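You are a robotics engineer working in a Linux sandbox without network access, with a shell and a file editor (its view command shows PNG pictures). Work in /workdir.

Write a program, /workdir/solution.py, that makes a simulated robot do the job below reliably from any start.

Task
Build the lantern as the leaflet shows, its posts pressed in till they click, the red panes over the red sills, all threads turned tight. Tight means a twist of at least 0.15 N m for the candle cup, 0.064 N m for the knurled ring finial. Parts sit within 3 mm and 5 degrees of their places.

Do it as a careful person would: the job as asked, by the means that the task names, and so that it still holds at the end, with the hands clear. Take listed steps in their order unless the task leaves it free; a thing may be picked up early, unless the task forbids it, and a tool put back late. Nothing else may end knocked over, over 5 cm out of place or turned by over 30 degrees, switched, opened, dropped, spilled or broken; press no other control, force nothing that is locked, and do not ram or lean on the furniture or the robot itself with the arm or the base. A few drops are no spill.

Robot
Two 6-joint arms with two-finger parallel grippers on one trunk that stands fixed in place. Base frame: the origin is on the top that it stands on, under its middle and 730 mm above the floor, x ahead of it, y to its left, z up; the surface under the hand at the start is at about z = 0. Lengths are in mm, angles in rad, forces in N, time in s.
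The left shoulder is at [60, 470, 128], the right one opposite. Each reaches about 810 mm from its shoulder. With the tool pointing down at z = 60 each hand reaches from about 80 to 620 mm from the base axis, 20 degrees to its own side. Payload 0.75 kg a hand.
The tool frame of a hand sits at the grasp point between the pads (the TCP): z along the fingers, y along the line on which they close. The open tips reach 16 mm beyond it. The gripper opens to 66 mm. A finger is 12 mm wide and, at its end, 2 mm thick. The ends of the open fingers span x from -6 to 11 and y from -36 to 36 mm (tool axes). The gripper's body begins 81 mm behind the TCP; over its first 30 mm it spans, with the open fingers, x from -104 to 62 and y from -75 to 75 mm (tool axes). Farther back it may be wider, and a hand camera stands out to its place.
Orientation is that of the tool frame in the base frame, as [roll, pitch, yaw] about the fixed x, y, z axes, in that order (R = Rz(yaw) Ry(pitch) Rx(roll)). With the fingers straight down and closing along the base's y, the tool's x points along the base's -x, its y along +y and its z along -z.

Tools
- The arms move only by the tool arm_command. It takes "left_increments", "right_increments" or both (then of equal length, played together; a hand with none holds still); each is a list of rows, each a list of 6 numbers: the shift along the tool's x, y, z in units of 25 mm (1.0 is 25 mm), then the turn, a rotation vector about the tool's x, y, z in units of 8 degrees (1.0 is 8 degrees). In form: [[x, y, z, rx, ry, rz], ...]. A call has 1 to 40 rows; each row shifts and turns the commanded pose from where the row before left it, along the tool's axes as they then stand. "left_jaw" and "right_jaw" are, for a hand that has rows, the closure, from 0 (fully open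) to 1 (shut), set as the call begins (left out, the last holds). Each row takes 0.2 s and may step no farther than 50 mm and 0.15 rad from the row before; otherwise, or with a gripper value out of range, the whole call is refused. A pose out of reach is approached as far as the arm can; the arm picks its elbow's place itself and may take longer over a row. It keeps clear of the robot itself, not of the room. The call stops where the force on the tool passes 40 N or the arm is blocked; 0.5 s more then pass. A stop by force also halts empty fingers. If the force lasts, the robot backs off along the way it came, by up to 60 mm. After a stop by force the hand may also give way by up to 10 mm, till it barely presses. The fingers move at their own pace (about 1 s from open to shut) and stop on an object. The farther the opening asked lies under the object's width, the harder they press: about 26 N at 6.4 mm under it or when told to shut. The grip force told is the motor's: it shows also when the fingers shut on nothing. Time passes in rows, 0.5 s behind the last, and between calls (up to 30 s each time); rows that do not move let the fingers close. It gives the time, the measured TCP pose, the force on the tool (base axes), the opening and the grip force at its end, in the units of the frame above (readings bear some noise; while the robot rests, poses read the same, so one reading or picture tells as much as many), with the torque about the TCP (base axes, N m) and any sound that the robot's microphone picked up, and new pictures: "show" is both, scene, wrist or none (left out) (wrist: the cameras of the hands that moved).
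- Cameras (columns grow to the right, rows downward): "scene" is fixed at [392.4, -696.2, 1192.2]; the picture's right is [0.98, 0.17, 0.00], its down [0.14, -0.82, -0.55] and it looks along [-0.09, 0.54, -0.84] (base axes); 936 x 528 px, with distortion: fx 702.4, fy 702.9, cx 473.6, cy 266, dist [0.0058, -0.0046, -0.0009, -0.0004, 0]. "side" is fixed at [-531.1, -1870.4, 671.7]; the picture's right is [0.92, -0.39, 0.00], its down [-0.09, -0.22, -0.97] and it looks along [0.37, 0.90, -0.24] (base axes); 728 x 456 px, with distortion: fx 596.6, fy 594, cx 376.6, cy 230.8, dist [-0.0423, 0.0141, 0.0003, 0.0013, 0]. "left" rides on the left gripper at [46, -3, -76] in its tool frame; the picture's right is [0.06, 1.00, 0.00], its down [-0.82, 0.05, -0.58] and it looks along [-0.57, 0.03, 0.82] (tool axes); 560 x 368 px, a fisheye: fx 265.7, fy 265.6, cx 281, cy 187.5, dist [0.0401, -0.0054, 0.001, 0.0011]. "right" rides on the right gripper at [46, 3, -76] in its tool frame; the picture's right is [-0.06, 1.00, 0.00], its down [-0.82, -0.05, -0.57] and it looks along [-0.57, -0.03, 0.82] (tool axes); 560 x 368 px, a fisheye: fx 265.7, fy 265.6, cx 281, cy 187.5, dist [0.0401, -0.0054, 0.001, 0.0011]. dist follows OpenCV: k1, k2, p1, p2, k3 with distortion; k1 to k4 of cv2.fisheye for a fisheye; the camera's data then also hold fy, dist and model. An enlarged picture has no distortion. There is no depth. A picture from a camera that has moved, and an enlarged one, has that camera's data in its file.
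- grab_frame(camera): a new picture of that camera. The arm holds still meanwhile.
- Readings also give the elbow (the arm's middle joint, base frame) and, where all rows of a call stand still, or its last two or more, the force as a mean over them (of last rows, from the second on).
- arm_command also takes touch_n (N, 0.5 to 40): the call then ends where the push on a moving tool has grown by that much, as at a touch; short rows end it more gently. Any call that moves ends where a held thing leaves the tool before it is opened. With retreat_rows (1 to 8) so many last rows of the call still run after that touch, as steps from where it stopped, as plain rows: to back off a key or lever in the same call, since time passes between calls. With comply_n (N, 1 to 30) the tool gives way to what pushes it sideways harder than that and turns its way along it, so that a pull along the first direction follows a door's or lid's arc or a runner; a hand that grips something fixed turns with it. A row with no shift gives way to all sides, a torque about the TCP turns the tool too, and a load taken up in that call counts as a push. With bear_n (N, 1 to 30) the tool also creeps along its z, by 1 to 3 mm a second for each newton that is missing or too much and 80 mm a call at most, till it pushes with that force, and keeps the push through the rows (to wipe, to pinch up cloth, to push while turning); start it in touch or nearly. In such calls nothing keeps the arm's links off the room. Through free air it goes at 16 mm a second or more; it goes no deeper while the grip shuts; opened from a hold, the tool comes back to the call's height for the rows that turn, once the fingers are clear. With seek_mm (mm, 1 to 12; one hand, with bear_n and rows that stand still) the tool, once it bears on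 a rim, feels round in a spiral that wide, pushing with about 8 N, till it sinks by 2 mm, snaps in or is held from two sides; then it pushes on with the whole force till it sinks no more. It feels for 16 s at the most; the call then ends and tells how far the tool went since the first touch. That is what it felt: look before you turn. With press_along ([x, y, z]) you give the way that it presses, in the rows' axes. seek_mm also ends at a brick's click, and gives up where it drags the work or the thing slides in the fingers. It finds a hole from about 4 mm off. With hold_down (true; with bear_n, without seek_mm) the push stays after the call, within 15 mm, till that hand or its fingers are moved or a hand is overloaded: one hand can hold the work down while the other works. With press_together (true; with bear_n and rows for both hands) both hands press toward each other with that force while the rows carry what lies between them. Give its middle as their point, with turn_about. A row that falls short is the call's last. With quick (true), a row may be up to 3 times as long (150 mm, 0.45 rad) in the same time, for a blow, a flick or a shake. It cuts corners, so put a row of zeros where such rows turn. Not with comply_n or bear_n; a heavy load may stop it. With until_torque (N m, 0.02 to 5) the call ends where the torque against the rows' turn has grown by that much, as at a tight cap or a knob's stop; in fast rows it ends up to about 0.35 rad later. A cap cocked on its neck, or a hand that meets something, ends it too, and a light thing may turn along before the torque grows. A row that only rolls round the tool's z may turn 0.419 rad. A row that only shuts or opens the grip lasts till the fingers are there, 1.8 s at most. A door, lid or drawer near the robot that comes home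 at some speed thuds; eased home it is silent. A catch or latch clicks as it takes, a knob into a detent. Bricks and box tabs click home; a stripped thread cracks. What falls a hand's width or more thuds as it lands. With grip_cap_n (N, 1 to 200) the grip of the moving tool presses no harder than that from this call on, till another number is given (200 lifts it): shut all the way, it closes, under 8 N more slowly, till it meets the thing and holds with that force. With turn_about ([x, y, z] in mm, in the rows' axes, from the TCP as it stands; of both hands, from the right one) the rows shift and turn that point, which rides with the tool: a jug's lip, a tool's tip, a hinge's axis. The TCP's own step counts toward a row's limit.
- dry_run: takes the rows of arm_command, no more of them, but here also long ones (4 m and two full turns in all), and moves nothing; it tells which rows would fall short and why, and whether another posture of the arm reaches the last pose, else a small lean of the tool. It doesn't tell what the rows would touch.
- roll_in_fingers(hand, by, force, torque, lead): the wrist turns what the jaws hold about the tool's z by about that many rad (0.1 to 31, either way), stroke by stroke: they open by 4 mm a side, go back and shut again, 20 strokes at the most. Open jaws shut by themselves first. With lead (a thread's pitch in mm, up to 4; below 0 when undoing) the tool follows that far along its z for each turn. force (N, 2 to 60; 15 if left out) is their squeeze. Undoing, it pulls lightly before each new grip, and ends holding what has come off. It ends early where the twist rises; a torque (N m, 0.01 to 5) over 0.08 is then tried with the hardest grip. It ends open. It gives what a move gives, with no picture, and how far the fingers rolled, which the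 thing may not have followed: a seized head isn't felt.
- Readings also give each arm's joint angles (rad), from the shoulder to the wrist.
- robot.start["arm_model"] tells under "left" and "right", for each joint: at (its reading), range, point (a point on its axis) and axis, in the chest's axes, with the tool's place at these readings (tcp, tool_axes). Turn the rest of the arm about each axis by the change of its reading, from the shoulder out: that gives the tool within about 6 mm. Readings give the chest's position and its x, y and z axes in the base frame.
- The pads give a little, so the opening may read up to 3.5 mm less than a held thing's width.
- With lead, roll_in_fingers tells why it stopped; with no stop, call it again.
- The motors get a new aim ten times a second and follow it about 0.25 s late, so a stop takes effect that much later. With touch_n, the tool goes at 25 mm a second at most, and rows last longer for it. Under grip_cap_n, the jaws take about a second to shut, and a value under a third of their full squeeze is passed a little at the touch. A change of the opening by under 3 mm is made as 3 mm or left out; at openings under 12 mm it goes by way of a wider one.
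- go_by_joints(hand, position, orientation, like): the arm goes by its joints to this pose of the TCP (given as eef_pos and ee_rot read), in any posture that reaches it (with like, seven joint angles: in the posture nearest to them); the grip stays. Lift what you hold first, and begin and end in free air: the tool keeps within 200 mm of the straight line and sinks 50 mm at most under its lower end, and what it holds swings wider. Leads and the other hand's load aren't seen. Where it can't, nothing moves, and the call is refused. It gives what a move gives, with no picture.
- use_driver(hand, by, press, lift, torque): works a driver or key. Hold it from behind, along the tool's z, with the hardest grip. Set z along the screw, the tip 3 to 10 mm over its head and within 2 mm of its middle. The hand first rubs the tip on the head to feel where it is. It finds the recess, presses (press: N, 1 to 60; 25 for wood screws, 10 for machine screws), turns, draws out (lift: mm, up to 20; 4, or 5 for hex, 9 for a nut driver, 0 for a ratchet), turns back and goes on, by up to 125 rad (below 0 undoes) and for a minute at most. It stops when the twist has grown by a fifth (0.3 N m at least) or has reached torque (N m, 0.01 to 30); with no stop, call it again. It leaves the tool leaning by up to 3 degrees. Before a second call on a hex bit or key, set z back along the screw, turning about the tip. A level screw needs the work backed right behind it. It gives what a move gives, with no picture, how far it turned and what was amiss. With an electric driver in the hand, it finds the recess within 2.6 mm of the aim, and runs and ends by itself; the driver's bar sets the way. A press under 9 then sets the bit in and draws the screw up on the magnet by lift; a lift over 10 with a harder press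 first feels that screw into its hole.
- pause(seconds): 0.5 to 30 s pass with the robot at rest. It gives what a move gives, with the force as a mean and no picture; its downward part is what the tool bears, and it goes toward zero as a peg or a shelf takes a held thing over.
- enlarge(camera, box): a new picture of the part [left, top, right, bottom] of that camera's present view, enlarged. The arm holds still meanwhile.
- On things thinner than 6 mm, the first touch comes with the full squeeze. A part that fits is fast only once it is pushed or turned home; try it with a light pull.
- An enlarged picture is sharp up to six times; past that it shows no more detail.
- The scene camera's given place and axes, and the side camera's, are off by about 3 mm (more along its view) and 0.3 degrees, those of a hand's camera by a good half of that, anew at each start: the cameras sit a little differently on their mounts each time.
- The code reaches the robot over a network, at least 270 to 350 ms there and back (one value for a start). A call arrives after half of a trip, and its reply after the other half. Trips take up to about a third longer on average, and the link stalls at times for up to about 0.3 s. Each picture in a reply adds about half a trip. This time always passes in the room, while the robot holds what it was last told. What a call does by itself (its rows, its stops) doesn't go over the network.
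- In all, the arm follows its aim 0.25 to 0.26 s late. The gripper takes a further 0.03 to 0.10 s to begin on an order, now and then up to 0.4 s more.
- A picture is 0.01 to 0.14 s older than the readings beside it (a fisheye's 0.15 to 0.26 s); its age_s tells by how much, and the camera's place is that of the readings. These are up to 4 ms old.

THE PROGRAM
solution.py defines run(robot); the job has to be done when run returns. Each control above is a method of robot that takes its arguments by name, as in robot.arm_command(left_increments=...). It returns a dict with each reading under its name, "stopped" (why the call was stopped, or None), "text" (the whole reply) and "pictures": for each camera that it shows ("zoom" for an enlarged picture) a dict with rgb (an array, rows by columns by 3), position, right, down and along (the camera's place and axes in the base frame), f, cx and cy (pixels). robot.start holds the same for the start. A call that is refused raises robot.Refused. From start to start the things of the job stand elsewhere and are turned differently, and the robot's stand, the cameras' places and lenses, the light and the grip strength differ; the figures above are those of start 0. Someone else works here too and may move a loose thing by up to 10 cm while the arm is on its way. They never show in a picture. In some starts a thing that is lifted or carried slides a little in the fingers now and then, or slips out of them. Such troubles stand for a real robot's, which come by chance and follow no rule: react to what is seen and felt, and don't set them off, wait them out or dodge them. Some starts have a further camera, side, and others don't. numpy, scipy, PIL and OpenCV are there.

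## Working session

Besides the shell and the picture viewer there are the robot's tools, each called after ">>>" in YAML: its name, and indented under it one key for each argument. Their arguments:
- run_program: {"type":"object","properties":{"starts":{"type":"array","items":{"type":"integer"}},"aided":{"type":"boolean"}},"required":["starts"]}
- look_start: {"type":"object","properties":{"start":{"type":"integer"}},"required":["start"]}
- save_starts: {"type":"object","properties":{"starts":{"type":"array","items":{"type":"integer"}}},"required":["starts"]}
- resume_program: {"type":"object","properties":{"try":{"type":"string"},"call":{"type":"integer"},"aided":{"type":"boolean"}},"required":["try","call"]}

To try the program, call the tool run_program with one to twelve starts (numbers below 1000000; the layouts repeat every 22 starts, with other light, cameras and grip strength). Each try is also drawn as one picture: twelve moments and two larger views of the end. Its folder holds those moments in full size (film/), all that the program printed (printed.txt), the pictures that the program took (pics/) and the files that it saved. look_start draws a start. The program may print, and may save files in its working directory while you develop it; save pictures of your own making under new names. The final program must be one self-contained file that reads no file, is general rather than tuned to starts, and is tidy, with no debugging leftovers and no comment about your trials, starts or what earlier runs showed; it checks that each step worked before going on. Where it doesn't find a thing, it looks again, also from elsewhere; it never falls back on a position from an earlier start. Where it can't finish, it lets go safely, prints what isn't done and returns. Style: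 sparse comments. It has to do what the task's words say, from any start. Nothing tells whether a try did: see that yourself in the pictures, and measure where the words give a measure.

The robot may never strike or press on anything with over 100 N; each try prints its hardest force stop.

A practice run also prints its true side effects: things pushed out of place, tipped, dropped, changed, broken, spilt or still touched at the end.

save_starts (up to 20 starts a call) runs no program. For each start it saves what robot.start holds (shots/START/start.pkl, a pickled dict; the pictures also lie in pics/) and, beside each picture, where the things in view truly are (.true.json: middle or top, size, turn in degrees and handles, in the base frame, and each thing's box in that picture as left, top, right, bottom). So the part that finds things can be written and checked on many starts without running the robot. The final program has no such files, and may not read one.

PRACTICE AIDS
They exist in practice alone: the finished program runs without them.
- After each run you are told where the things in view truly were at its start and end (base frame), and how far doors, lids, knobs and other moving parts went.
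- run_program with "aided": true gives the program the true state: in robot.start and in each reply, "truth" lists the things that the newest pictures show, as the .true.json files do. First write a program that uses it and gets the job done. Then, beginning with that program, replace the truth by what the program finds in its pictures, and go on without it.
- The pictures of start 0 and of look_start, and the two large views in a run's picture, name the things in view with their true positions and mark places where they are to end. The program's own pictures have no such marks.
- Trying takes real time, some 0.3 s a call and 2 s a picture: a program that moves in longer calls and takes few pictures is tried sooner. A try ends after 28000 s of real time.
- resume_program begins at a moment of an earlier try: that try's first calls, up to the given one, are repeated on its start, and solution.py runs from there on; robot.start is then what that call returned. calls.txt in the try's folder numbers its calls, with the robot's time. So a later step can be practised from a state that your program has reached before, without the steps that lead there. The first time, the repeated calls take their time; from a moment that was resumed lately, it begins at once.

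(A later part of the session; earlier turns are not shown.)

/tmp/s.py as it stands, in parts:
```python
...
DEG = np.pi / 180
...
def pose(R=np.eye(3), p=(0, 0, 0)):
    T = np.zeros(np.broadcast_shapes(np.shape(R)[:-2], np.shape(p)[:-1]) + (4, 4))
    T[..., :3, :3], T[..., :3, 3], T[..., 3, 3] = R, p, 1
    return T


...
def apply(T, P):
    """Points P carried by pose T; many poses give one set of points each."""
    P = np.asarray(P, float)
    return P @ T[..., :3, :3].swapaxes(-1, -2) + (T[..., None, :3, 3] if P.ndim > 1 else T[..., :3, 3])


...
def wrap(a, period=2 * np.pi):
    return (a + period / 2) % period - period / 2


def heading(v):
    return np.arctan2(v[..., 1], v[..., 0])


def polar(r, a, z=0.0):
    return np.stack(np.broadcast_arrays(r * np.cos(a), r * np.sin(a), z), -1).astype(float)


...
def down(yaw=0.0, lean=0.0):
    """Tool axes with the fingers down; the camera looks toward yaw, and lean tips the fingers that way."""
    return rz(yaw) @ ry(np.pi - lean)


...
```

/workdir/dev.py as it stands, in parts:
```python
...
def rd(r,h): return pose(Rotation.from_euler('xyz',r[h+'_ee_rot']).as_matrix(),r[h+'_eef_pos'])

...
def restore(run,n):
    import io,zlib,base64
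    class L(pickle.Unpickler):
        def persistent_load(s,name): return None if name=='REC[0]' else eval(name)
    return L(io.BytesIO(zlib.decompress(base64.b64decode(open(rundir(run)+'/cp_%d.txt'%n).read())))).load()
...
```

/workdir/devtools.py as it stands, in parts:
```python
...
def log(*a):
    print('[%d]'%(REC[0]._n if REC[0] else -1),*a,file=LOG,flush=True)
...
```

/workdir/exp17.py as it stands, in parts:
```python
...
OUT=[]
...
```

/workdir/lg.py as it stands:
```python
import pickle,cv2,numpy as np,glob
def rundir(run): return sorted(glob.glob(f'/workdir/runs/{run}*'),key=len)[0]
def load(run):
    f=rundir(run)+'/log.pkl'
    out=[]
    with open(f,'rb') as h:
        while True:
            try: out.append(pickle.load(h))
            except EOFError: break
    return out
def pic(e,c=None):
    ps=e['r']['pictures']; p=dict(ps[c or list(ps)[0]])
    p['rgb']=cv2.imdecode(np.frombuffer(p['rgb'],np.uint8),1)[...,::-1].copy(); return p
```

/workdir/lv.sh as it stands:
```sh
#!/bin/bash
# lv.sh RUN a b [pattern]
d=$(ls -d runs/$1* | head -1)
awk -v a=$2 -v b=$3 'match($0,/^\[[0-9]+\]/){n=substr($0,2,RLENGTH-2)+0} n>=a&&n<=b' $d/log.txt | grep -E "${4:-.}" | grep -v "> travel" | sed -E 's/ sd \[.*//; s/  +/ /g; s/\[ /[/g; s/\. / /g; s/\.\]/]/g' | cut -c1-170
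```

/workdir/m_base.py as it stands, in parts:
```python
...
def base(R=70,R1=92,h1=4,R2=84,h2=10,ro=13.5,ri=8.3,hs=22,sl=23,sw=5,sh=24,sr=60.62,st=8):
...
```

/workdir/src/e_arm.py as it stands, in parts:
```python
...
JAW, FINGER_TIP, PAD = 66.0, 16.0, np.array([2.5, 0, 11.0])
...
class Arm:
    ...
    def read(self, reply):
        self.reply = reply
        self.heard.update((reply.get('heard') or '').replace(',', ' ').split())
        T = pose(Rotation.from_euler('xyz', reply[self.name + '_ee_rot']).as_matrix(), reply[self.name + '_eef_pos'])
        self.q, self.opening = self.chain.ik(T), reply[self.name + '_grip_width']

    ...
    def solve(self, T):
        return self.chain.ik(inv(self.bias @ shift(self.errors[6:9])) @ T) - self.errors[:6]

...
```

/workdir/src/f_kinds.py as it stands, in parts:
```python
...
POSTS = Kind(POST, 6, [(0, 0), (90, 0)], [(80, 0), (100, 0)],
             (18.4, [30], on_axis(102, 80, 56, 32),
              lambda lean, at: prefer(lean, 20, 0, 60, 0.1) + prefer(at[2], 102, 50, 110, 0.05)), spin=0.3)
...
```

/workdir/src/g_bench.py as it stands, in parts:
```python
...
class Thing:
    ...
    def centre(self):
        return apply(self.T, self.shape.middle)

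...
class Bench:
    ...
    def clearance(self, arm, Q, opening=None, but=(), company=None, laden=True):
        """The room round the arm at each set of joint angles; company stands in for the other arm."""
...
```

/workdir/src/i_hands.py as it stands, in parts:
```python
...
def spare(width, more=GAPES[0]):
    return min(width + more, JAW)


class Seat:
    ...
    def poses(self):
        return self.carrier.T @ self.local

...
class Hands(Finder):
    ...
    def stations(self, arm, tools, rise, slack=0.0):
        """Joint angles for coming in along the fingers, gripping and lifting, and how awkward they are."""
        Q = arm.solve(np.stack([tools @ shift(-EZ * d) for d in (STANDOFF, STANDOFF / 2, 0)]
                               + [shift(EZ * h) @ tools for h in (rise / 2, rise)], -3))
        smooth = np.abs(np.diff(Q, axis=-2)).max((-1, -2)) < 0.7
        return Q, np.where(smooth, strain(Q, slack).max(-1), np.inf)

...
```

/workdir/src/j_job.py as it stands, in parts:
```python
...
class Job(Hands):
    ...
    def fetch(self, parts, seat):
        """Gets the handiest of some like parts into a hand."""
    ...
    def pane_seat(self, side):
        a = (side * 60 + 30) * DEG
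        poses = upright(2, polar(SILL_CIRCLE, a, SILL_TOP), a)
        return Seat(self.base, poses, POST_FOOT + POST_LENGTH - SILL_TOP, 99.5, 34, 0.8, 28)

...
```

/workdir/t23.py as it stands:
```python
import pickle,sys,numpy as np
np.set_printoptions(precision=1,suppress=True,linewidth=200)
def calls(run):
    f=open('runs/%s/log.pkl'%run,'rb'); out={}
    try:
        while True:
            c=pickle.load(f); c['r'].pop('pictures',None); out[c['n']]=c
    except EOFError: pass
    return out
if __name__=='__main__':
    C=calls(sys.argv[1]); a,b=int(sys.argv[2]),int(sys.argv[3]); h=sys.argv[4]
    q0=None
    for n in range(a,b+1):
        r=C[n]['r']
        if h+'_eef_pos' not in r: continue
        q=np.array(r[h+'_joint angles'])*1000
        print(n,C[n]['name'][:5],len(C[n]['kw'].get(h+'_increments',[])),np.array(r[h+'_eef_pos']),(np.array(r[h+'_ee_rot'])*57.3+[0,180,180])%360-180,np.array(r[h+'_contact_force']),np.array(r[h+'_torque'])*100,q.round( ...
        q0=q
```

View /workdir/v/a.png

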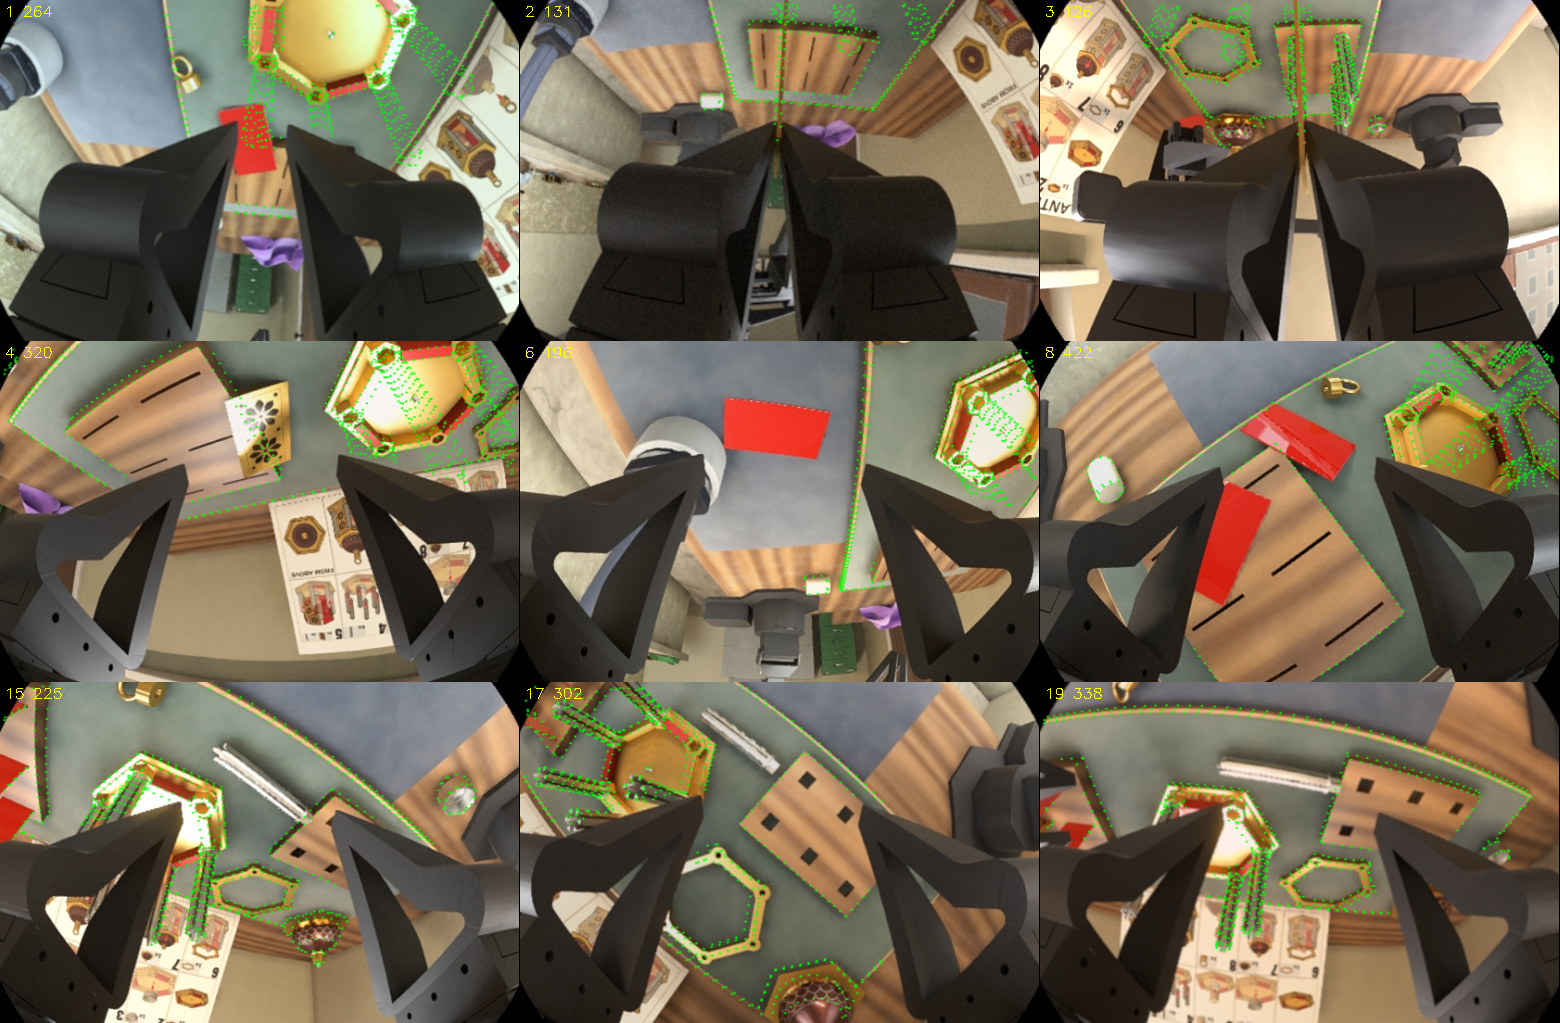

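```bash
cd /workdir && export OMP_NUM_THREADS=1 OPENBLAS_NUM_THREADS=1 && cat > t29.py <<'E'
"""state of a 028 try at a call, with the fallen thing where it was last fitted"""
from sim import *
from runv import views
import os,sim
def fallen(k,n,rnd='028'):
    run='%s_start%d'%(rnd,k); d=rundir(run)
    cp=max(c for c in (int(f[3:-4]) for f in os.listdir(d) if f.startswith('cp_')) if c<=n)
    j=restore(run,cp); t=[t for t in j.things if t.T is None or t.last is not None and not t.placed][-1]
    V,Fs=pickle.load(open(d+'/fits.pkl','rb'))
    t.T=[U for m,_,s,U,sc in Fs if m<=n and eval(s) is t.shape][-1]; t.sunk=0
    for a in j.arms:
        a.opening=66; a.held=None; at=np.array([350, np.sign(a.chain.shoulder[1]) * 340, 270]); a.q=a.solve(pose(down(heading(at - a.chain.shoulder), 15 * DEG), at))
    sides=sorted(range(6), key=lambda k: -abs(j.base.T[:3, :3] @ polar(1, (k * 60 + 30) * DEG) @ [1, 1.7, 0]))
    return j,t,(j.sockets[5] if t.kind is POSTS else j.pane_seat(sides[5]))
_p=Hands.plan
def plan(s,t,seat,*a):
    r=_p(s,t,seat,*a)
    if LOUD: print("   plan",t.name,t.centre.round(),t.T[:3,2].round(1),'->',seat.poses[0][:3,3].round(),seat.poses[0][:3,2].round(1),round(r[0],1),r[1] and r[1][0].name)
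    return r
Hands.plan=plan; LOUD=0
CASES=((1,264),(4,321),(6,197),(11,202),(8,423),(15,226),(17,303),(19,339))
if __name__=='__main__':
  for k,n in eval(sys.argv[1]):
    LOUD=len(sys.argv)>2; j,t,seat=fallen(k,n); sim.OUT[:]=['']; t0=time.time(); print(k,t.centre.round(),t.T[:3,2].round(2),t.T[:3,0].round(2))
    try: j.fetch([t],seat); print('  OK',sim.OUT,'%.0fs'%(time.time()-t0))
    except Trouble as e: print('  ',e,sim.OUT,'%.0fs'%(time.time()-t0))
E
timeout 550 python t29.py "[(15,226)]" 1 | head -90
```

```text
15 [272. 137.  19.] [-0.12 -0.99 -0.01] [ 0.85 -0.11  0.52]
   plan post [272. 137.  19.] [-0.1 -1.  -0. ] -> [323.  96.  20.] [0. 0. 1.] 100.0 False
   plan post [180.  -0.  63.] [0. 0. 1.] -> [323.  96.  20.] [0. 0. 1.] 1.8 left
   plan post [272. 137.  19.] [-0.1 -1.  -0. ] -> [180.  -0.  -0.] [0. 0. 1.] 98.2 False
   plan post [180.  -0.  63.] [0. 0. 1.] -> [323.  96.  20.] [0. 0. 1.] 1.9 left
   plan post [272. 137.  19.] [-0.1 -1.  -0. ] -> [180.  -0.  -0.] [0. 0. 1.] 98.1 False
   plan post [180.  -0.  10.] [-0. -1.  0.] -> [323.  96.  20.] [0. 0. 1.] 18.7 right
   plan post [272. 137.  19.] [-0.1 -1.  -0. ] -> [180.  62.  10.] [-0. -1.  0.] 81.3 False
   plan post [180.  -0.  10.] [ 0.7 -0.7  0. ] -> [323.  96.  20.] [0. 0. 1.] 100.0 False
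   plan post [180.  -0.  10.] [ 1. -0.  0.] -> [323.  96.  20.] [0. 0. 1.] 100.0 False
   plan post [180.  -0.  10.] [0.7 0.7 0. ] -> [323.  96.  20.] [0. 0. 1.] 17.4 left
   plan post [272. 137.  19.] [-0.1 -1.  -0. ] -> [136. -44.  10.] [0.7 0.7 0. ] 82.6 False
   plan post [180.  -0.  10.] [0. 1. 0.] -> [323.  96.  20.] [0. 0. 1.] 16.2 left
   plan post [272. 137.  19.] [-0.1 -1.  -0. ] -> [180. -63.  10.] [0. 1. 0.] 83.8 False
   plan post [180.  -0.  10.] [-0.7  0.7  0. ] -> [323.  96.  20.] [0. 0. 1.] 23.2 left
   plan post [272. 137.  19.] [-0.1 -1.  -0. ] -> [224. -44.  10.] [-0.7  0.7  0. ] 76.8 False
   plan post [180.  -0.  10.] [-1.  0.  0.] -> [323.  96.  20.] [0. 0. 1.] 100.0 False
   plan post [180.  -0.  10.] [-0.7 -0.7  0. ] -> [323.  96.  20.] [0. 0. 1.] 100.0 False
   plan post [180. -60.  63.] [0. 0. 1.] -> [323.  96.  20.] [0. 0. 1.] 1.7 left
   plan post [272. 137.  19.] [-0.1 -1.  -0. ] -> [180. -60.  -0.] [0. 0. 1.] 98.3 False
   plan post [180. -60.  63.] [0. 0. 1.] -> [323.  96.  20.] [0. 0. 1.] 1.9 left
   plan post [272. 137.  19.] [-0.1 -1.  -0. ] -> [180. -60.  -0.] [0. 0. 1.] 98.1 False
   plan post [180. -60.  10.] [-0. -1.  0.] -> [323.  96.  20.] [0. 0. 1.] 18.0 right
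   plan post [272. 137.  19.] [-0.1 -1.  -0. ] -> [180.   2.  10.] [-0. -1.  0.] 82.0 False
   plan post [180. -60.  10.] [ 0.7 -0.7  0. ] -> [323.  96.  20.] [0. 0. 1.] 100.0 False
   plan post [180. -60.  10.] [ 1. -0.  0.] -> [323.  96.  20.] [0. 0. 1.] 28.0 right
   plan post [272. 137.  19.] [-0.1 -1.  -0. ] -> [117. -60.  10.] [ 1. -0.  0.] 72.0 False
   plan post [180. -60.  10.] [0.7 0.7 0. ] -> [323.  96.  20.] [0. 0. 1.] 100.0 False
   plan post [180. -60.  10.] [0. 1. 0.] -> [323.  96.  20.] [0. 0. 1.] 15.9 left
   plan post [272. 137.  19.] [-0.1 -1.  -0. ] -> [ 180. -123.   10.] [0. 1. 0.] 84.1 False
   plan post [180. -60.  10.] [-0.7  0.7  0. ] -> [323.  96.  20.] [0. 0. 1.] 100.0 False
   plan post [180. -60.  10.] [-1.  0.  0.] -> [323.  96.  20.] [0. 0. 1.] 100.0 False
   plan post [180. -60.  10.] [-0.7 -0.7  0. ] -> [323.  96.  20.] [0. 0. 1.] 15.8 right
   plan post [272. 137.  19.] [-0.1 -1.  -0. ] -> [224. -16.  10.] [-0.7 -0.7  0. ] 84.2 False
   plan post [150.  60.  63.] [0. 0. 1.] -> [323.  96.  20.] [0. 0. 1.] 1.8 left
   plan post [272. 137.  19.] [-0.1 -1.  -0. ] -> [150.  60.  -0.] [0. 0. 1.] 98.2 False
   plan post [150.  60.  63.] [0. 0. 1.] -> [323.  96.  20.] [0. 0. 1.] 1.9 left
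   plan post [272. 137.  19.] [-0.1 -1.  -0. ] -> [150.  60.  -0.] [0. 0. 1.] 98.1 False
   plan post [150.  60.  10.] [-0. -1.  0.] -> [323.  96.  20.] [0. 0. 1.] 16.8 left
   plan post [272. 137.  19.] [-0.1 -1.  -0. ] -> [150. 123.  10.] [-0. -1.  0.] 83.2 False
   plan post [150.  60.  10.] [ 0.7 -0.7  0. ] -> [323.  96.  20.] [0. 0. 1.] 15.5 left
   plan post [272. 137.  19.] [-0.1 -1.  -0. ] -> [106. 104.  10.] [ 0.7 -0.7  0. ] 84.5 False
   plan post [150.  60.  10.] [ 1. -0.  0.] -> [323.  96.  20.] [0. 0. 1.] 100.0 False
   plan post [150.  60.  10.] [0.7 0.7 0. ] -> [323.  96.  20.] [0. 0. 1.] 14.6 left
   plan post [272. 137.  19.] [-0.1 -1.  -0. ] -> [106.  16.  10.] [0.7 0.7 0. ] 85.4 False
   plan post [150.  60.  10.] [0. 1. 0.] -> [323.  96.  20.] [0. 0. 1.] 17.0 left
   plan post [272. 137.  19.] [-0.1 -1.  -0. ] -> [150.  -3.  10.] [0. 1. 0.] 83.0 False
   plan post [150.  60.  10.] [-0.7  0.7  0. ] -> [323.  96.  20.] [0. 0. 1.] 14.3 left
   plan post [272. 137.  19.] [-0.1 -1.  -0. ] -> [194.  16.  10.] [-0.7  0.7  0. ] 85.7 False
   plan post [150.  60.  10.] [-1.  0.  0.] -> [323.  96.  20.] [0. 0. 1.] 100.0 False
   plan post [150.  60.  10.] [-0.7 -0.7  0. ] -> [323.  96.  20.] [0. 0. 1.] 100.0 False
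   plan post [ 180. -120.   63.] [0. 0. 1.] -> [323.  96.  20.] [0. 0. 1.] 2.2 left
   plan post [272. 137.  19.] [-0.1 -1.  -0. ] -> [ 180. -120.   -0.] [0. 0. 1.] 97.8 False
   plan post [ 180. -120.   63.] [0. 0. 1.] -> [323.  96.  20.] [0. 0. 1.] 2.9 left
   plan post [272. 137.  19.] [-0.1 -1.  -0. ] -> [ 180. -120.   -0.] [0. 0. 1.] 97.1 False
   plan post [ 180. -120.   10.] [-0. -1.  0.] -> [323.  96.  20.] [0. 0. 1.] 17.8 right
   plan post [272. 137.  19.] [-0.1 -1.  -0. ] -> [180. -58.  10.] [-0. -1.  0.] 82.2 False
   plan post [ 180. -120.   10.] [ 0.7 -0.7  0. ] -> [323.  96.  20.] [0. 0. 1.] 100.0 False
   plan post [ 180. -120.   10.] [ 1. -0.  0.] -> [323.  96.  20.] [0. 0. 1.] 100.0 False
   plan post [ 180. -120.   10.] [0.7 0.7 0. ] -> [323.  96.  20.] [0. 0. 1.] 100.0 False
   plan post [ 180. -120.   10.] [0. 1. 0.] -> [323.  96.  20.] [0. 0. 1.] 15.8 right
   plan post [272. 137.  19.] [-0.1 -1.  -0. ] -> [ 180. -183.   10.] [0. 1. 0.] 84.2 False
   plan post [ 180. -120.   10.] [-0.7  0.7  0. ] -> [323.  96.  20.] [0. 0. 1.] 100.0 False
   plan post [ 180. -120.   10.] [-1.  0.  0.] -> [323.  96.  20.] [0. 0. 1.] 16.3 right
   plan post [272. 137.  19.] [-0.1 -1.  -0. ] -> [ 242. -120.   10.] [-1.  0.  0.] 83.7 False
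   plan post [ 180. -120.   10.] [-0.7 -0.7  0. ] -> [323.  96.  20.] [0. 0. 1.] 16.1 right
   plan post [272. 137.  19.] [-0.1 -1.  -0. ] -> [224. -76.  10.] [-0.7 -0.7  0. ] 83.9 False
   plan post [150. 150.  63.] [0. 0. 1.] -> [323.  96.  20.] [0. 0. 1.] 2.7 left
   plan post [272. 137.  19.] [-0.1 -1.  -0. ] -> [150. 150.  -0.] [0. 0. 1.] 97.3 False
   plan post [150. 150.  63.] [0. 0. 1.] -> [323.  96.  20.] [0. 0. 1.] 2.8 left
   plan post [272. 137.  19.] [-0.1 -1.  -0. ] -> [150. 150.  -0.] [0. 0. 1.] 97.2 False
   plan post [150. 150.  10.] [-0. -1.  0.] -> [323.  96.  20.] [0. 0. 1.] 13.8 left
   plan post [272. 137.  19.] [-0.1 -1.  -0. ] -> [150. 213.  10.] [-0. -1.  0.] 86.2 False
   plan post [150. 150.  10.] [ 0.7 -0.7  0. ] -> [323.  96.  20.] [0. 0. 1.] 16.6 left
   plan post [272. 137.  19.] [-0.1 -1.  -0. ] -> [106. 194.  10.] [ 0.7 -0.7  0. ] 83.4 False
   plan post [150. 150.  10.] [ 1. -0.  0.] -> [323.  96.  20.] [0. 0. 1.] 15.4 left
   plan post [272. 137.  19.] [-0.1 -1.  -0. ] -> [ 87. 150.  10.] [ 1. -0.  0.] 84.6 False
   plan post [150. 150.  10.] [0.7 0.7 0. ] -> [323.  96.  20.] [0. 0. 1.] 14.5 left
   plan post [272. 137.  19.] [-0.1 -1.  -0. ] -> [106. 106.  10.] [0.7 0.7 0. ] 85.5 False
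   plan post [150. 150.  10.] [0. 1. 0.] -> [323.  96.  20.] [0. 0. 1.] 24.1 left
   plan post [272. 137.  19.] [-0.1 -1.  -0. ] -> [150.  88.  10.] [0. 1. 0.] 75.9 False
   plan post [150. 150.  10.] [-0.7  0.7  0. ] -> [323.  96.  20.] [0. 0. 1.] 14.8 left
   plan post [272. 137.  19.] [-0.1 -1.  -0. ] -> [194. 106.  10.] [-0.7  0.7  0. ] 85.2 False
   plan post [150. 150.  10.] [-1.  0.  0.] -> [323.  96.  20.] [0. 0. 1.] 13.5 left
   plan post [272. 137.  19.] [-0.1 -1.  -0. ] -> [212. 150.  10.] [-1.  0.  0.] 86.5 False
   plan post [150. 150.  10.] [-0.7 -0.7  0. ] -> [323.  96.  20.] [0. 0. 1.] 100.0 False
   plan post [ 120. -150.   63.] [0. 0. 1.] -> [323.  96.  20.] [0. 0. 1.] 3.5 right
   plan post [272. 137.  19.] [-0.1 -1.  -0. ] -> [ 120. -150.   -0.] [0. 0. 1.] 96.5 False
   plan post [ 120. -150.   63.] [0. 0. 1.] -> [323.  96.  20.] [0. 0. 1.] 3.1 left
   plan post [272. 137.  19.] [-0.1 -1.  -0. ] -> [ 120. -150.   -0.] [0. 0. 1.] 96.9 FalseException ignored on flushing sys.stdout:
BrokenPipeError: [Errno 32] Broken pipe
```

```bash
cd /workdir && export OMP_NUM_THREADS=1 OPENBLAS_NUM_THREADS=1 && cat > t30.py <<'E'
from t29 import *
for k,n in eval(sys.argv[1]):
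    j,t,seat=fallen(k,n); rows=[]; print(k,t.centre.round(),t.T[:3,2].round(2),t.T[:3,0].round(2))
    for arm in j.arms:
        for G,w,c in t.kind.grips:
            for turn in t.kind.turns:
                T=t.T@turn@G; Q,b=j.stations(arm,T,24)
                if b<np.inf:
                    room=j.clearance(arm,Q,spare(w,8),[t],[],False)
                    rows.append((-room.min(),arm.name,w,apply(G,PAD).round().tolist(),T[:3,2].round(2).tolist(),round(float(b),1),room.round().tolist(),arm,Q[room.argmin()]))
    for r in sorted(rows,key=lambda r:r[0])[:4]: print('  ',*r[1:7],why(j,r[7],r[8],spare(r[2],8),[t]))
E
timeout 550 python t30.py CASES
```

```text
1 [319.  20.  98.] [ 0.07 -0.01  1.  ] [-1.    0.01  0.07]
   left 2 [0.0, 0.0, 91.0] [-0.07, -0.16, -0.98] 1.8 [35.0, 18.0, 15.0, 16.0, 22.0] [(15.0, 'f2', 'ghost'), (15.2, 'f1', 'ghost')]
   left 2 [0.0, 0.0, 91.0] [-0.07, -0.16, -0.98] 0.3 [35.0, 18.0, 15.0, 16.0, 22.0] [(14.5, 'f2', 'ghost'), (15.6, 'f2', 'ghost')]
   left 2 [0.0, 0.0, 91.0] [-0.07, -0.33, -0.94] 0.2 [30.0, 17.0, 14.0, 16.0, 22.0] [(13.9, 'f2', 'ghost'), (14.3, 'f1', 'ghost')]
   left 2 [0.0, 0.0, 91.0] [-0.07, -0.33, -0.94] 1.7 [30.0, 17.0, 13.0, 16.0, 22.0] [(13.1, 'f2', 'ghost'), (13.4, 'f1', 'ghost')]
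4 [ 345. -117.   27.] [ 0.93 -0.35  0.12] [0.03 0.4  0.91]
   right 58 [0.0, 0.0, 50.0] [-0.5, -0.18, -0.85] 4.2 [-4.0, -4.0, -2.0, -0.0, -0.0] [(0.9, 'palm', 'ghost'), (13.3, 'palm', 'ghost')]
   right 58 [0.0, 0.0, 25.0] [-0.5, -0.18, -0.85] 1.8 [-4.0, -2.0, -5.0, -2.0, -2.0] [(-4.8, 'f1', 'board'), (-1.8, 'f1', 'ghost')]
   right 58 [0.0, 0.0, 25.0] [-0.62, -0.09, -0.78] 2.8 [-2.0, -2.0, -5.0, 2.0, 2.0] [(-4.9, 'f1', 'board'), (-0.1, 'f2', 'board')]
   left 58 [-7.0, 0.0, 50.0] [0.13, -0.46, -0.88] 0.1 [-4.0, -4.0, -5.0, -4.0, -4.0] [(-1.7, 'f1', 'ghost'), (-0.1, 'palm', 'ghost')]
6 [107.  16.   1.] [ 0.97 -0.25 -0.  ] [ 0. -0.  1.]
   left 58 [-6.0, 0.0, 50.0] [-0.17, 0.05, -0.98] 0.4 [12.0, 6.0, 1.0, 3.0, 3.0] [(1.1, 'f2', 'room'), (1.3, 'f1', 'room')]
   right 58 [-6.0, 0.0, 50.0] [-0.17, 0.05, -0.98] 0.9 [12.0, 6.0, 1.0, 3.0, 3.0] [(1.1, 'f2', 'room'), (1.3, 'f1', 'room')]
   left 58 [-6.0, 0.0, 50.0] [-0.33, 0.09, -0.94] 0.4 [11.0, 16.0, 0.0, 12.0, 17.0] [(0.3, 'f2', 'room'), (0.5, 'f1', 'room')]
   right 58 [-6.0, 0.0, 50.0] [-0.33, 0.09, -0.94] 0.8 [11.0, 16.0, 0.0, 12.0, 17.0] [(0.3, 'f2', 'room'), (0.5, 'f1', 'room')]
11 [108.  36.   0.] [ 1.  -0.1  0. ] [-0. -0.  1.]
   left 58 [-6.0, 0.0, 50.0] [-0.17, 0.02, -0.99] 0.5 [11.0, 12.0, 1.0, 8.0, 9.0] [(0.9, 'f2', 'room'), (1.1, 'f1', 'room')]
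   right 58 [-6.0, 0.0, 50.0] [-0.17, 0.02, -0.99] 0.6 [11.0, 12.0, 1.0, 8.0, 9.0] [(0.9, 'f2', 'room'), (1.1, 'f1', 'room')]
   left 58 [-6.0, 0.0, 25.0] [-0.34, 0.04, -0.94] 0.5 [8.0, 8.0, -0.0, 0.0, 2.0] [(0.1, 'f2', 'room'), (0.3, 'f1', 'room')]
   right 58 [-6.0, 0.0, 25.0] [-0.34, 0.04, -0.94] 0.6 [8.0, 8.0, -0.0, 0.0, 2.0] [(0.1, 'f2', 'room'), (0.3, 'f1', 'room')]
8 [287. -67.  22.] [ 0.89  0.45 -0.01] [-0.17  0.36  0.92]
   left 58 [-7.0, 0.0, 25.0] [0.32, -0.28, -0.91] 1.2 [15.0, 3.0, -0.0, -0.0, -0.0] [(-0.2, 'f1', 'board'), (4.9, 'palm', 'ghost')]
   right 58 [-7.0, 0.0, 25.0] [0.32, -0.28, -0.91] 0.4 [15.0, 3.0, -0.0, -0.0, -0.0] [(-0.2, 'f1', 'board'), (4.9, 'palm', 'ghost')]
   left 58 [-6.0, 0.0, 25.0] [0.47, -0.18, -0.87] 1.6 [32.0, 19.0, -1.0, 11.0, 19.0] [(-0.9, 'f1', 'board'), (9.0, 'f2', 'board')]
   right 58 [-6.0, 0.0, 25.0] [0.47, -0.18, -0.87] 0.6 [32.0, 19.0, -1.0, 11.0, 19.0] [(-0.9, 'f1', 'board'), (9.0, 'f2', 'board')]
15 [272. 137.  19.] [-0.12 -0.99 -0.01] [ 0.85 -0.11  0.52]
   left 18.4 [0.0, 0.0, 32.0] [0.51, -0.05, -0.86] 0.4 [25.0, 18.0, -2.0, 10.0, 20.0] [(-1.6, 'f2', 'board'), (8.4, 'f2', 'room')]
   left 18.4 [0.0, 0.0, 32.0] [-0.49, -0.1, -0.86] 1.3 [6.0, 2.0, -2.0, -1.0, -1.0] [(-2.0, 'f2', 'board'), (3.8, 'palm', 'post')]
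   left 18.4 [0.0, 0.0, 56.0] [0.51, -0.05, -0.86] 0.3 [37.0, 17.0, -2.0, 10.0, 22.0] [(-2.0, 'f2', 'board'), (8.0, 'f2', 'room')]
   left 18.4 [0.0, 0.0, 32.0] [0.48, -0.22, -0.85] 0.5 [24.0, 14.0, -2.0, 10.0, 19.0] [(-2.3, 'f2', 'board'), (7.7, 'f2', 'room')]
17 [265. 127.  20.] [ 0.   -1.    0.03] [ 0.95 -0.01 -0.31]
   left 18.4 [0.0, 0.0, 32.0] [-0.31, -0.2, -0.93] 1.5 [16.0, 12.0, -1.0, 8.0, 8.0] [(-1.0, 'f2', 'board'), (7.3, 'f1', 'board')]
   left 18.4 [0.0, 0.0, 32.0] [-0.31, -0.2, -0.93] 0.4 [10.0, 8.0, -1.0, 3.0, 3.0] [(-1.0, 'f1', 'board'), (7.3, 'f2', 'board')]
   left 18.4 [0.0, 0.0, 56.0] [-0.3, -0.37, -0.88] 1.5 [15.0, 9.0, -1.0, 0.0, 0.0] [(-1.1, 'f2', 'board'), (5.3, 'palm', 'post')]
   left 18.4 [0.0, 0.0, 80.0] [-0.24, -0.66, -0.71] 1.7 [15.0, 10.0, -1.0, 4.0, 4.0] [(-1.3, 'f1', 'board'), (4.7, 'f1', 'base')]
19 [258. 139.  20.] [-0.15 -0.99  0.05] [ 0.92 -0.16 -0.36]
   left 18.4 [0.0, 0.0, 102.0] [0.62, -0.13, -0.78] 3.0 [34.0, 17.0, -1.0, 11.0, 19.0] [(-0.8, 'f1', 'board'), (9.2, 'f1', 'room')]
   left 18.4 [0.0, 0.0, 102.0] [0.62, -0.13, -0.78] 0.8 [34.0, 17.0, -1.0, 11.0, 19.0] [(-0.8, 'f2', 'board'), (9.2, 'f2', 'room')]
   left 18.4 [0.0, 0.0, 102.0] [0.63, 0.04, -0.77] 3.6 [23.0, 16.0, -1.0, 11.0, 19.0] [(-1.0, 'f1', 'board'), (9.0, 'f1', 'room')]
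   left 18.4 [0.0, 0.0, 102.0] [0.63, 0.04, -0.77] 0.6 [13.0, 16.0, -1.0, 11.0, 19.0] [(-1.0, 'f2', 'board'), (9.0, 'f2', 'room')]
```

```bash
cd /workdir && export OMP_NUM_THREADS=1 OPENBLAS_NUM_THREADS=1 && cat > t31.py <<'E'
from dev import *
import re
from runv import views
for run in sys.argv[1:]:
    d=rundir(run); txt=open(d+'/log.txt').read(); V,Fs=pickle.load(open(d+'/fits.pkl','rb')); VT={v[0]:v for v in V}
    takes=[(int(a),h,int(l),float(w)) for a,h,l,w in re.findall(r'\[(\d+)\]\s+=take post (\w+) lean (\d+) w ([\d.]+)',txt)]
    L={e['n']:e for e in load(run)}
    for n,h,l,w in takes:
        if l<45: continue
        out=[]
        for m,_,s,U,sc in Fs:
            if s=='POST' and n-14<=m<=n+14:
                T=rd(L[m]['r'],h) if h+'_ee_rot' in L[m]['r'] else rd([L[k]['r'] for k in range(m,0,-1) if h+'_ee_rot' in L[k]['r']][0],h)
                y=U[:3,:3].T@T[:3,1]; out.append('%s%d:%d(%.2f)'%('*'*(m==n),m-n,wrap(np.arctan2(y[1],y[0]),np.pi/3)/DEG,sc))
        print(run,n,h,l,w,' '.join(out))
E
python t31.py 028_start0 028_start15 028_start17 028_start19 | cut -c1-200; grep -h "=take post" runs/028_start15/log.txt | head -3
```

```text
028_start17 199 left 60 17.7 -9:-1(0.92) -7:-2(0.80) -4:0(0.88) *0:1(0.83) 3:1(0.92) 5:1(0.89)
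028_start17 227 left 120 18.3 -13:20(0.60) -12:7(0.70) -11:0(0.38) -8:-19(0.78) -6:0(0.70) -4:0(0.72) *0:-12(0.71) *0:5(0.65) 4:27(0.76) 6:27(0.80)
028_start17 263 right 90 17.7 -13:10(0.71) -12:5(0.89) -11:-14(0.37) -8:7(0.80) -6:0(0.87) -4:0(0.88) *0:0(0.82) 2:0(0.88) 4:0(0.87) 11:-3(0.78) 14:-5(0.75)
028_start17 284 right 50 18.3 -10:-3(0.78) -7:-5(0.75) *0:8(0.72) *0:26(0.79) 3:7(0.79) 5:7(0.71) 5:7(0.72)
028_start19 233 left 90 17.2 -14:-13(0.24) -12:-20(0.60) -11:-5(0.73) -8:-5(0.82) -6:3(0.86) -4:3(0.85) *0:-1(0.76) 2:-6(0.73) 2:-6(0.75) 4:-6(0.74) 4:-6(0.73) 12:11(0.77)
028_start19 252 left 60 17.2 -7:11(0.77) -4:10(0.78) *0:10(0.80) 3:4(0.75) 3:4(0.74) 5:3(0.90) 14:-7(0.50)
028_start19 278 left 70 17.5 -12:-7(0.50) -11:26(0.76) -8:27(0.74) -6:5(0.84) -4:5(0.87) *0:5(0.82) 4:-4(0.86) 6:-5(0.86) 13:3(0.67)
[12]   =take post left lean 20 w 17.6 hold [-0.3 -0.5  0.1  0.1 -0.   0.1]
[48]   =take post left lean 20 w 17.4 hold [ 3.8  1.4 15.4 -0.9 -1.5 -0.1]
[86]   =take post left lean 20 w 17.6 hold [ 3.5  0.6 12.  -0.1  0.4  0.1]
```

```bash
cd /workdir && export OMP_NUM_THREADS=1 OPENBLAS_NUM_THREADS=1 && ./lv.sh 028_start1/ 238 286 "fit|grip|settle|agreed|trouble|TRUTH|!!"; ./lv.sh 028_start1/ 335 340 END; python t23.py 028_start1 246 254 left | cut -c1-160;  python t23.py 028_start1 263 270 left | cut -c1-160; python runv.py 028_start1 "range(243,284)" "cols=4,w=400"
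```

```text
247 arm_c 0 [353.4 332.1 270.2] [  2.1  16.4 152.2] [ 3.9 -2.   3.1] [8. 9. 1.] [ 401. -295.    0. 1768.   61. 1388.  -93.]
248 arm_c 0 [353.4 332.1 270.2] [  2.1  16.4 152.2] [ 3.6 -2.   2.5] [7. 9. 4.] [0. 0. 0. 0. 0. 0. 0.]
249 arm_c 0 [353.4 332.1 270.2] [  2.1  16.4 152.2] [ 3.5 -1.5  1.9] [10.  7.  2.] [0. 0. 0. 0. 0. 0. 0.]
250 arm_c 0 [353.4 332.1 270.2] [  2.1  16.4 152.2] [ 3.8 -0.9  2.3] [5. 8. 1.] [0. 0. 0. 0. 0. 0. 0.]
252 arm_c 0 [353.4 332.1 270.1] [  2.1  16.4 152.2] [ 0.  -0.1  0.1] [0. 6. 2.] [ 0.  0.  0.  0.  0. -2.  0.]
253 arm_c 0 [353.4 332.1 270.1] [  2.1  16.4 152.2] [-0.5 -0.9  0.5] [-1.  3.  1.] [0. 0. 0. 0. 0. 0. 0.]
254 arm_c 3 [353.4 332.1 270.1] [  2.1  16.4 152.2] [ 1.2 -0.6  0.7] [ 3.  6. -1.] [0. 0. 0. 0. 0. 0. 0.]
263 arm_c 19 [327.7  31.7 198.7] [ 2.7 22.3 86.5] [-3.8  4.3 -2.1] [ -2. -10.   1.] [ 911.  354.    0. 1236.  302. 1297. -777.]
265 arm_c 6 [327.3  20.1 167.6] [ 3.3 22.3 86.7] [-0.2  0.6  1.5] [13.  2. -4.] [ 14.  46.   0.  31.  10. -72. -10.]
267 arm_c 6 [327.2  18.3 152.7] [ 3.7 22.2 87. ] [ 1.2 -0.7  1.8] [14.  4. -4.] [  0.  12.   0.  30.   7. -36.  -9.]
268 arm_c 6 [327.2  16.  153.4] [ 3.7 23.  87.1] [ 1.3 -0.5  0.1] [ 6.  2. -6.] [  0.   0.   0.   2.  11. -13.  -3.]
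269 arm_c 3 [326.7  15.5 153.5] [ 3.9 23.2 87.2] [ 0.5 -3.9  0.7] [ 8.  3. -3.] [0. 0. 0. 0. 3. 0. 0.]
270 arm_c 3 [326.7  15.  153.7] [ 3.7 23.3 87.2] [ 1.5 -3.2 -0.9] [10.  4. -5.] [ 2.  0.  0.  0.  2. -1.  0.]awk: fatal: cannot open file `runs/028_start1/calls.txt/log.txt' for reading: Not a directory
awk: fatal: cannot open file `runs/028_start1/calls.txt/log.txt' for reading: Not a directory
```

View /workdir/v/a.png

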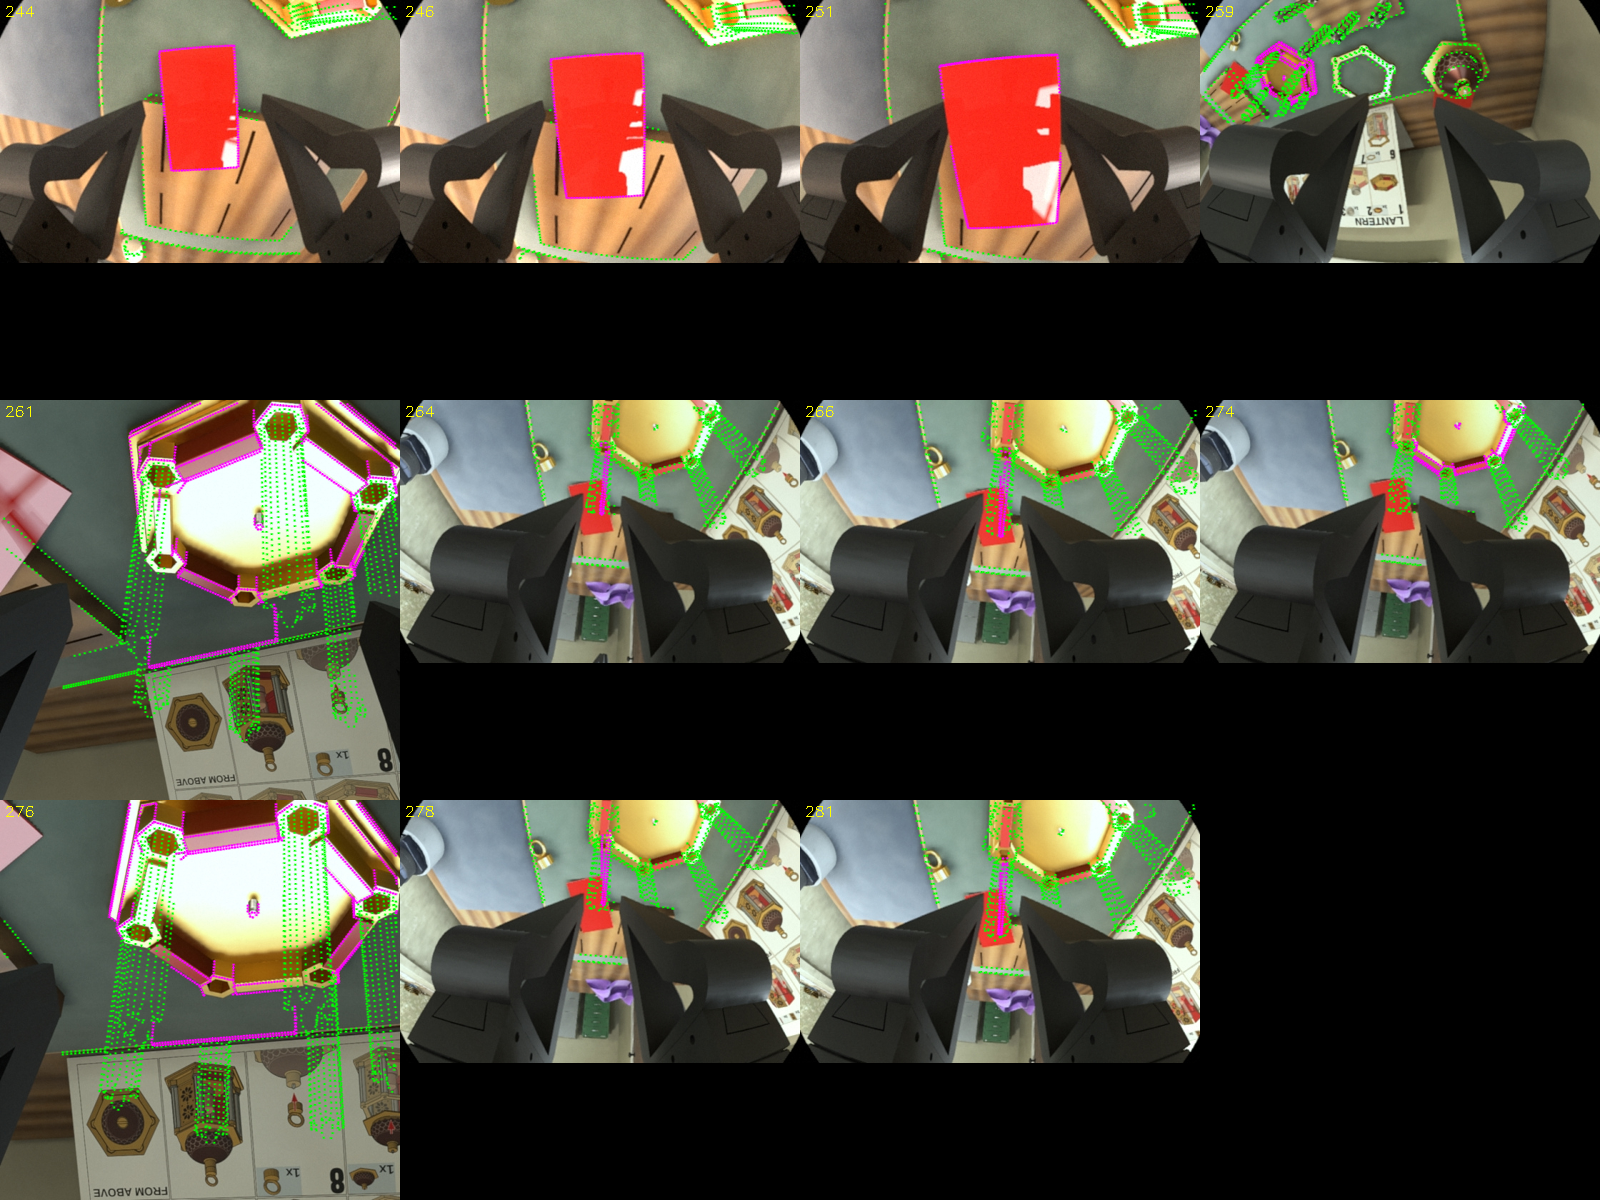

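```bash
cd /workdir && export OMP_NUM_THREADS=1 OPENBLAS_NUM_THREADS=1; sed -i 's#^d=.*#d=runs/$1; [ -d $d ] || d=$(ls -d runs/$1* | head -1)#' lv.sh; ./lv.sh 028_start1 238 277 "fit|grip|settle|agreed|trouble|TRUTH|!!|sight"; python t23.py 028_start1 246 258 right | cut -c1-130; ./lv.sh 028_start7 345 356 "fit|grip|settle|agreed|trouble|TRUTH|!!|sight|take";  ./lv.sh 028_start7 600 612 "fit|grip|settle|agreed|trouble|TRUTH|!!|sight|take"; ./lv.sh 028_start2 55 64 "fit|grip|settle|agreed|trouble|TRUTH|!!|sight|take"
```

```text
[241] =agreed pane 0.92 [314 -138 31]
[244] fit PANE score 0.94/0.81 n 107 x [-0.8 -1.2 -0.6 0.5 -0.3 0.1]
[246] fit PANE score 0.93/0.80 n 127 x [0.1 0.1 0.2 0 -0 -0 ]
[247] settle calls 0 left [-0.4 0.5 0 0.1 -0.1 -0.1]
[249] =grip right (0,) 56.5
[251] fit PANE score 0.97/0.84 n 160 x [-0.7 0.4 0.2 2 0.5 0.5]
[252] !! right stopped: stopped in row 7 (right hand): the held thing left the tool; the commanded pose is now the measured one heard: None
[253] ! trouble in travel the pane slipped
[253] ! trouble in hand_over the pane slipped
[254] =grip left (36.0,) 36.0
[257] =grip right (18.0,) 18.0
[259] fit BASE score 0.66/0.50 n 170 x [-0.3 -0 0.1 0 0 -0.1]
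[259] > sight_in pane 
[261] fit BASE score 0.86/0.81 n 543 x [0.2 -0.3 -0.2 -0 -0.3 0.1]
[261] fit PANE score 0.71/0.08 n 138 x [-0.9 -1 13.9 0.2 3.9 0.1]
[261] =sight_in pane 0.28649473454499674 [-4.1 -1 13.8 0.2 3.9 0.1]
[264] fit PANE score 0.25/0.12 n 46 x [1.2 -0.5 0 0.4 0.3 0 ]
[266] fit PANE score 0.20/0.12 n 64 x [0.9 0.5 -0.2 -0.3 0.1 0.2]
[268] settle calls 1 left [0.8 -0.3 -0.3 -0.5 0.3 0.1]
[269] =grip left (0,) 0.0
[269] ! trouble in take the fingers missed the pane
[270] =grip left (18.0,) 18.0
[272] =grip right (36.0,) 36.0
[274] fit BASE score 0.75/0.63 n 149 x [0 0.6 0.8 0 -0.1 0 ]
[274] > sight_in pane 
[276] fit BASE score 0.89/0.81 n 520 x [0.2 -0.4 0.1 0.1 -0.2 -0.1]
[276] fit PANE score 0.76/0.03 n 130 x [0.1 -0.5 9.3 0 2.7 0.1]
[276] =sight_in pane 0.27396253321575736 [-2.4 -0.4 9.5 0 2.7 0.1]
247 arm_c 6 [ 315.9 -119.8   41.3] [  2.1  -6.3 104.3] [1.7 0.3 1.6] [-13.   3.   6.] [ 888.  370.    0. 1710.  129. 1028. 2142.]
248 arm_c 8 [ 313.3 -125.1   29.9] [  3.2  -4.9 104.3] [-0.7 -1.6  0.1] [ 8. -3. -5.] [ 2. 19.  0. 13. -9.  0.  5.]
249 arm_c 3 [ 313.3 -125.1   29.9] [  3.2  -4.9 104.3] [0.5 0.7 1.6] [-7.  0. -2.] [0. 0. 0. 0. 0. 0. 0.]
250 arm_c 6 [ 312.8 -125.1   50.1] [  3.3  -4.7 104.4] [ 0.  -0.6 -3.2] [ 9. -2. -4.] [  2. -31.   0. -27.  -7.  59.  10.]
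252 arm_c 12 [ 314.3 -124.7  108.2] [  3.2  -4.1 104.1] [ 0.2 -0.9 -1.2] [ 2.  1. -1.] [   2.  -68.    0. -106.  -17.  177.   30.]
253 arm_c 36 [310.6 -13.  224.7] [   1.8   35.9 -118.9] [1.9 5.3 1.3] [-12.   8.   0.] [  192.  -133.     0.   -80.  -152.  -412. 
254 arm_c 0 [310.6 -13.1 224.7] [   1.8   35.9 -118.8] [3.2 5.4 0.8] [-6.  4.  0.] [ 0.  0.  0.  0.  0. -2.  0.]
255 arm_c 0 [310.6 -13.1 224.7] [   1.8   35.9 -118.8] [2.9 5.9 1.2] [-12.   8.   2.] [0. 0. 0. 0. 0. 0. 0.]
256 arm_c 3 [310.6 -13.1 224.7] [   1.8   35.9 -118.8] [3.2 5.7 1.6] [-10.   2.  -3.] [0. 0. 0. 0. 0. 0. 0.]
257 arm_c 3 [310.2 -13.  224.3] [   1.6   36.  -118.9] [2.5 5.  1.3] [-13.   0.  -2.] [ 0. -2.  0.  3.  2. -2.  0.]
258 arm_c 7 [295.3 -37.9 261.4] [   1.7   35.6 -119. ] [1.3 2.5 0.4] [-5.  5.  0.] [  5. -99.   0.   4.   0. 101.   0.]
[345] fit PANE score 0.86/0.72 n 133 x [-0.6 0.1 -0.1 -0 -0.3 -0.2]
[347] fit PANE score 0.90/0.74 n 123 x [-0.2 -0 -0.1 -0.1 -0.1 -0.1]
[348] settle calls 0 left [0.1 0.5 -0.4 0.3 -0.1 0 ]
[350] =grip right (0,) 57.0
[352] fit PANE score 0.91/0.78 n 128 x [0.2 -1.3 0.1 -1 -0.3 1 ]
[352] =take pane right lean 90 w 57.0 hold [-0.8 1.2 -5.2 -1 -0.2 0.9]
[353] !! right stopped: stopped in row 9 (right hand): the held thing left the tool; the commanded pose is now the measured one heard: None
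[354] ! trouble in travel the pane slipped
[354] ! trouble in hand_over the pane slipped
[356] =grip right (18.0,) 17.9
[601] fit PANE score 0.99/0.87 n 133 x [-0.4 0.1 0.4 0 -0.1 -0 ]
[602] settle calls 0 left [-0.2 0.1 0.3 0.1 -0.2 -0 ]
[604] =grip right (0,) 56.6
[606] fit PANE score 1.00/0.87 n 134 x [0.5 -0.2 -0.3 0.2 -0.3 -0.1]
[606] =take pane right lean 90 w 56.6 hold [-1 0.2 -1.8 0.1 0.2 -0.1]
[607] !! right stopped: stopped in row 7 (right hand): the held thing left the tool; the commanded pose is now the measured one heard: None
[609] ! trouble in travel the pane slipped
[609] ! trouble in hand_over the pane slipped
[610] =grip left (35.9,) 35.8
[55] =agreed pane 0.81 [215 -217 20]
[55] > take pane right 
[57] fit PANE score 0.77/0.31 n 74 x [-0.2 1 -0.2 -0 -0.7 -0.7]
[59] fit PANE score 0.60/0.29 n 81 x [-0.3 0.1 0.1 -0.1 0.1 0 ]
[60] settle calls 0 left [-0.9 -0.1 -0.9 0.2 0.2 0.2]
[61] =grip right (0,) 1.1
[62] !! right stopped: stopped in row 6 (right hand): the held thing left the tool; the commanded pose is now the measured one heard: None
[62] ! trouble in take the right arm was stopped in row 6 (right hand): the held thing left the tool; the commanded pose is now the measured one
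[64] =grip right (18.0,) 18.0
```

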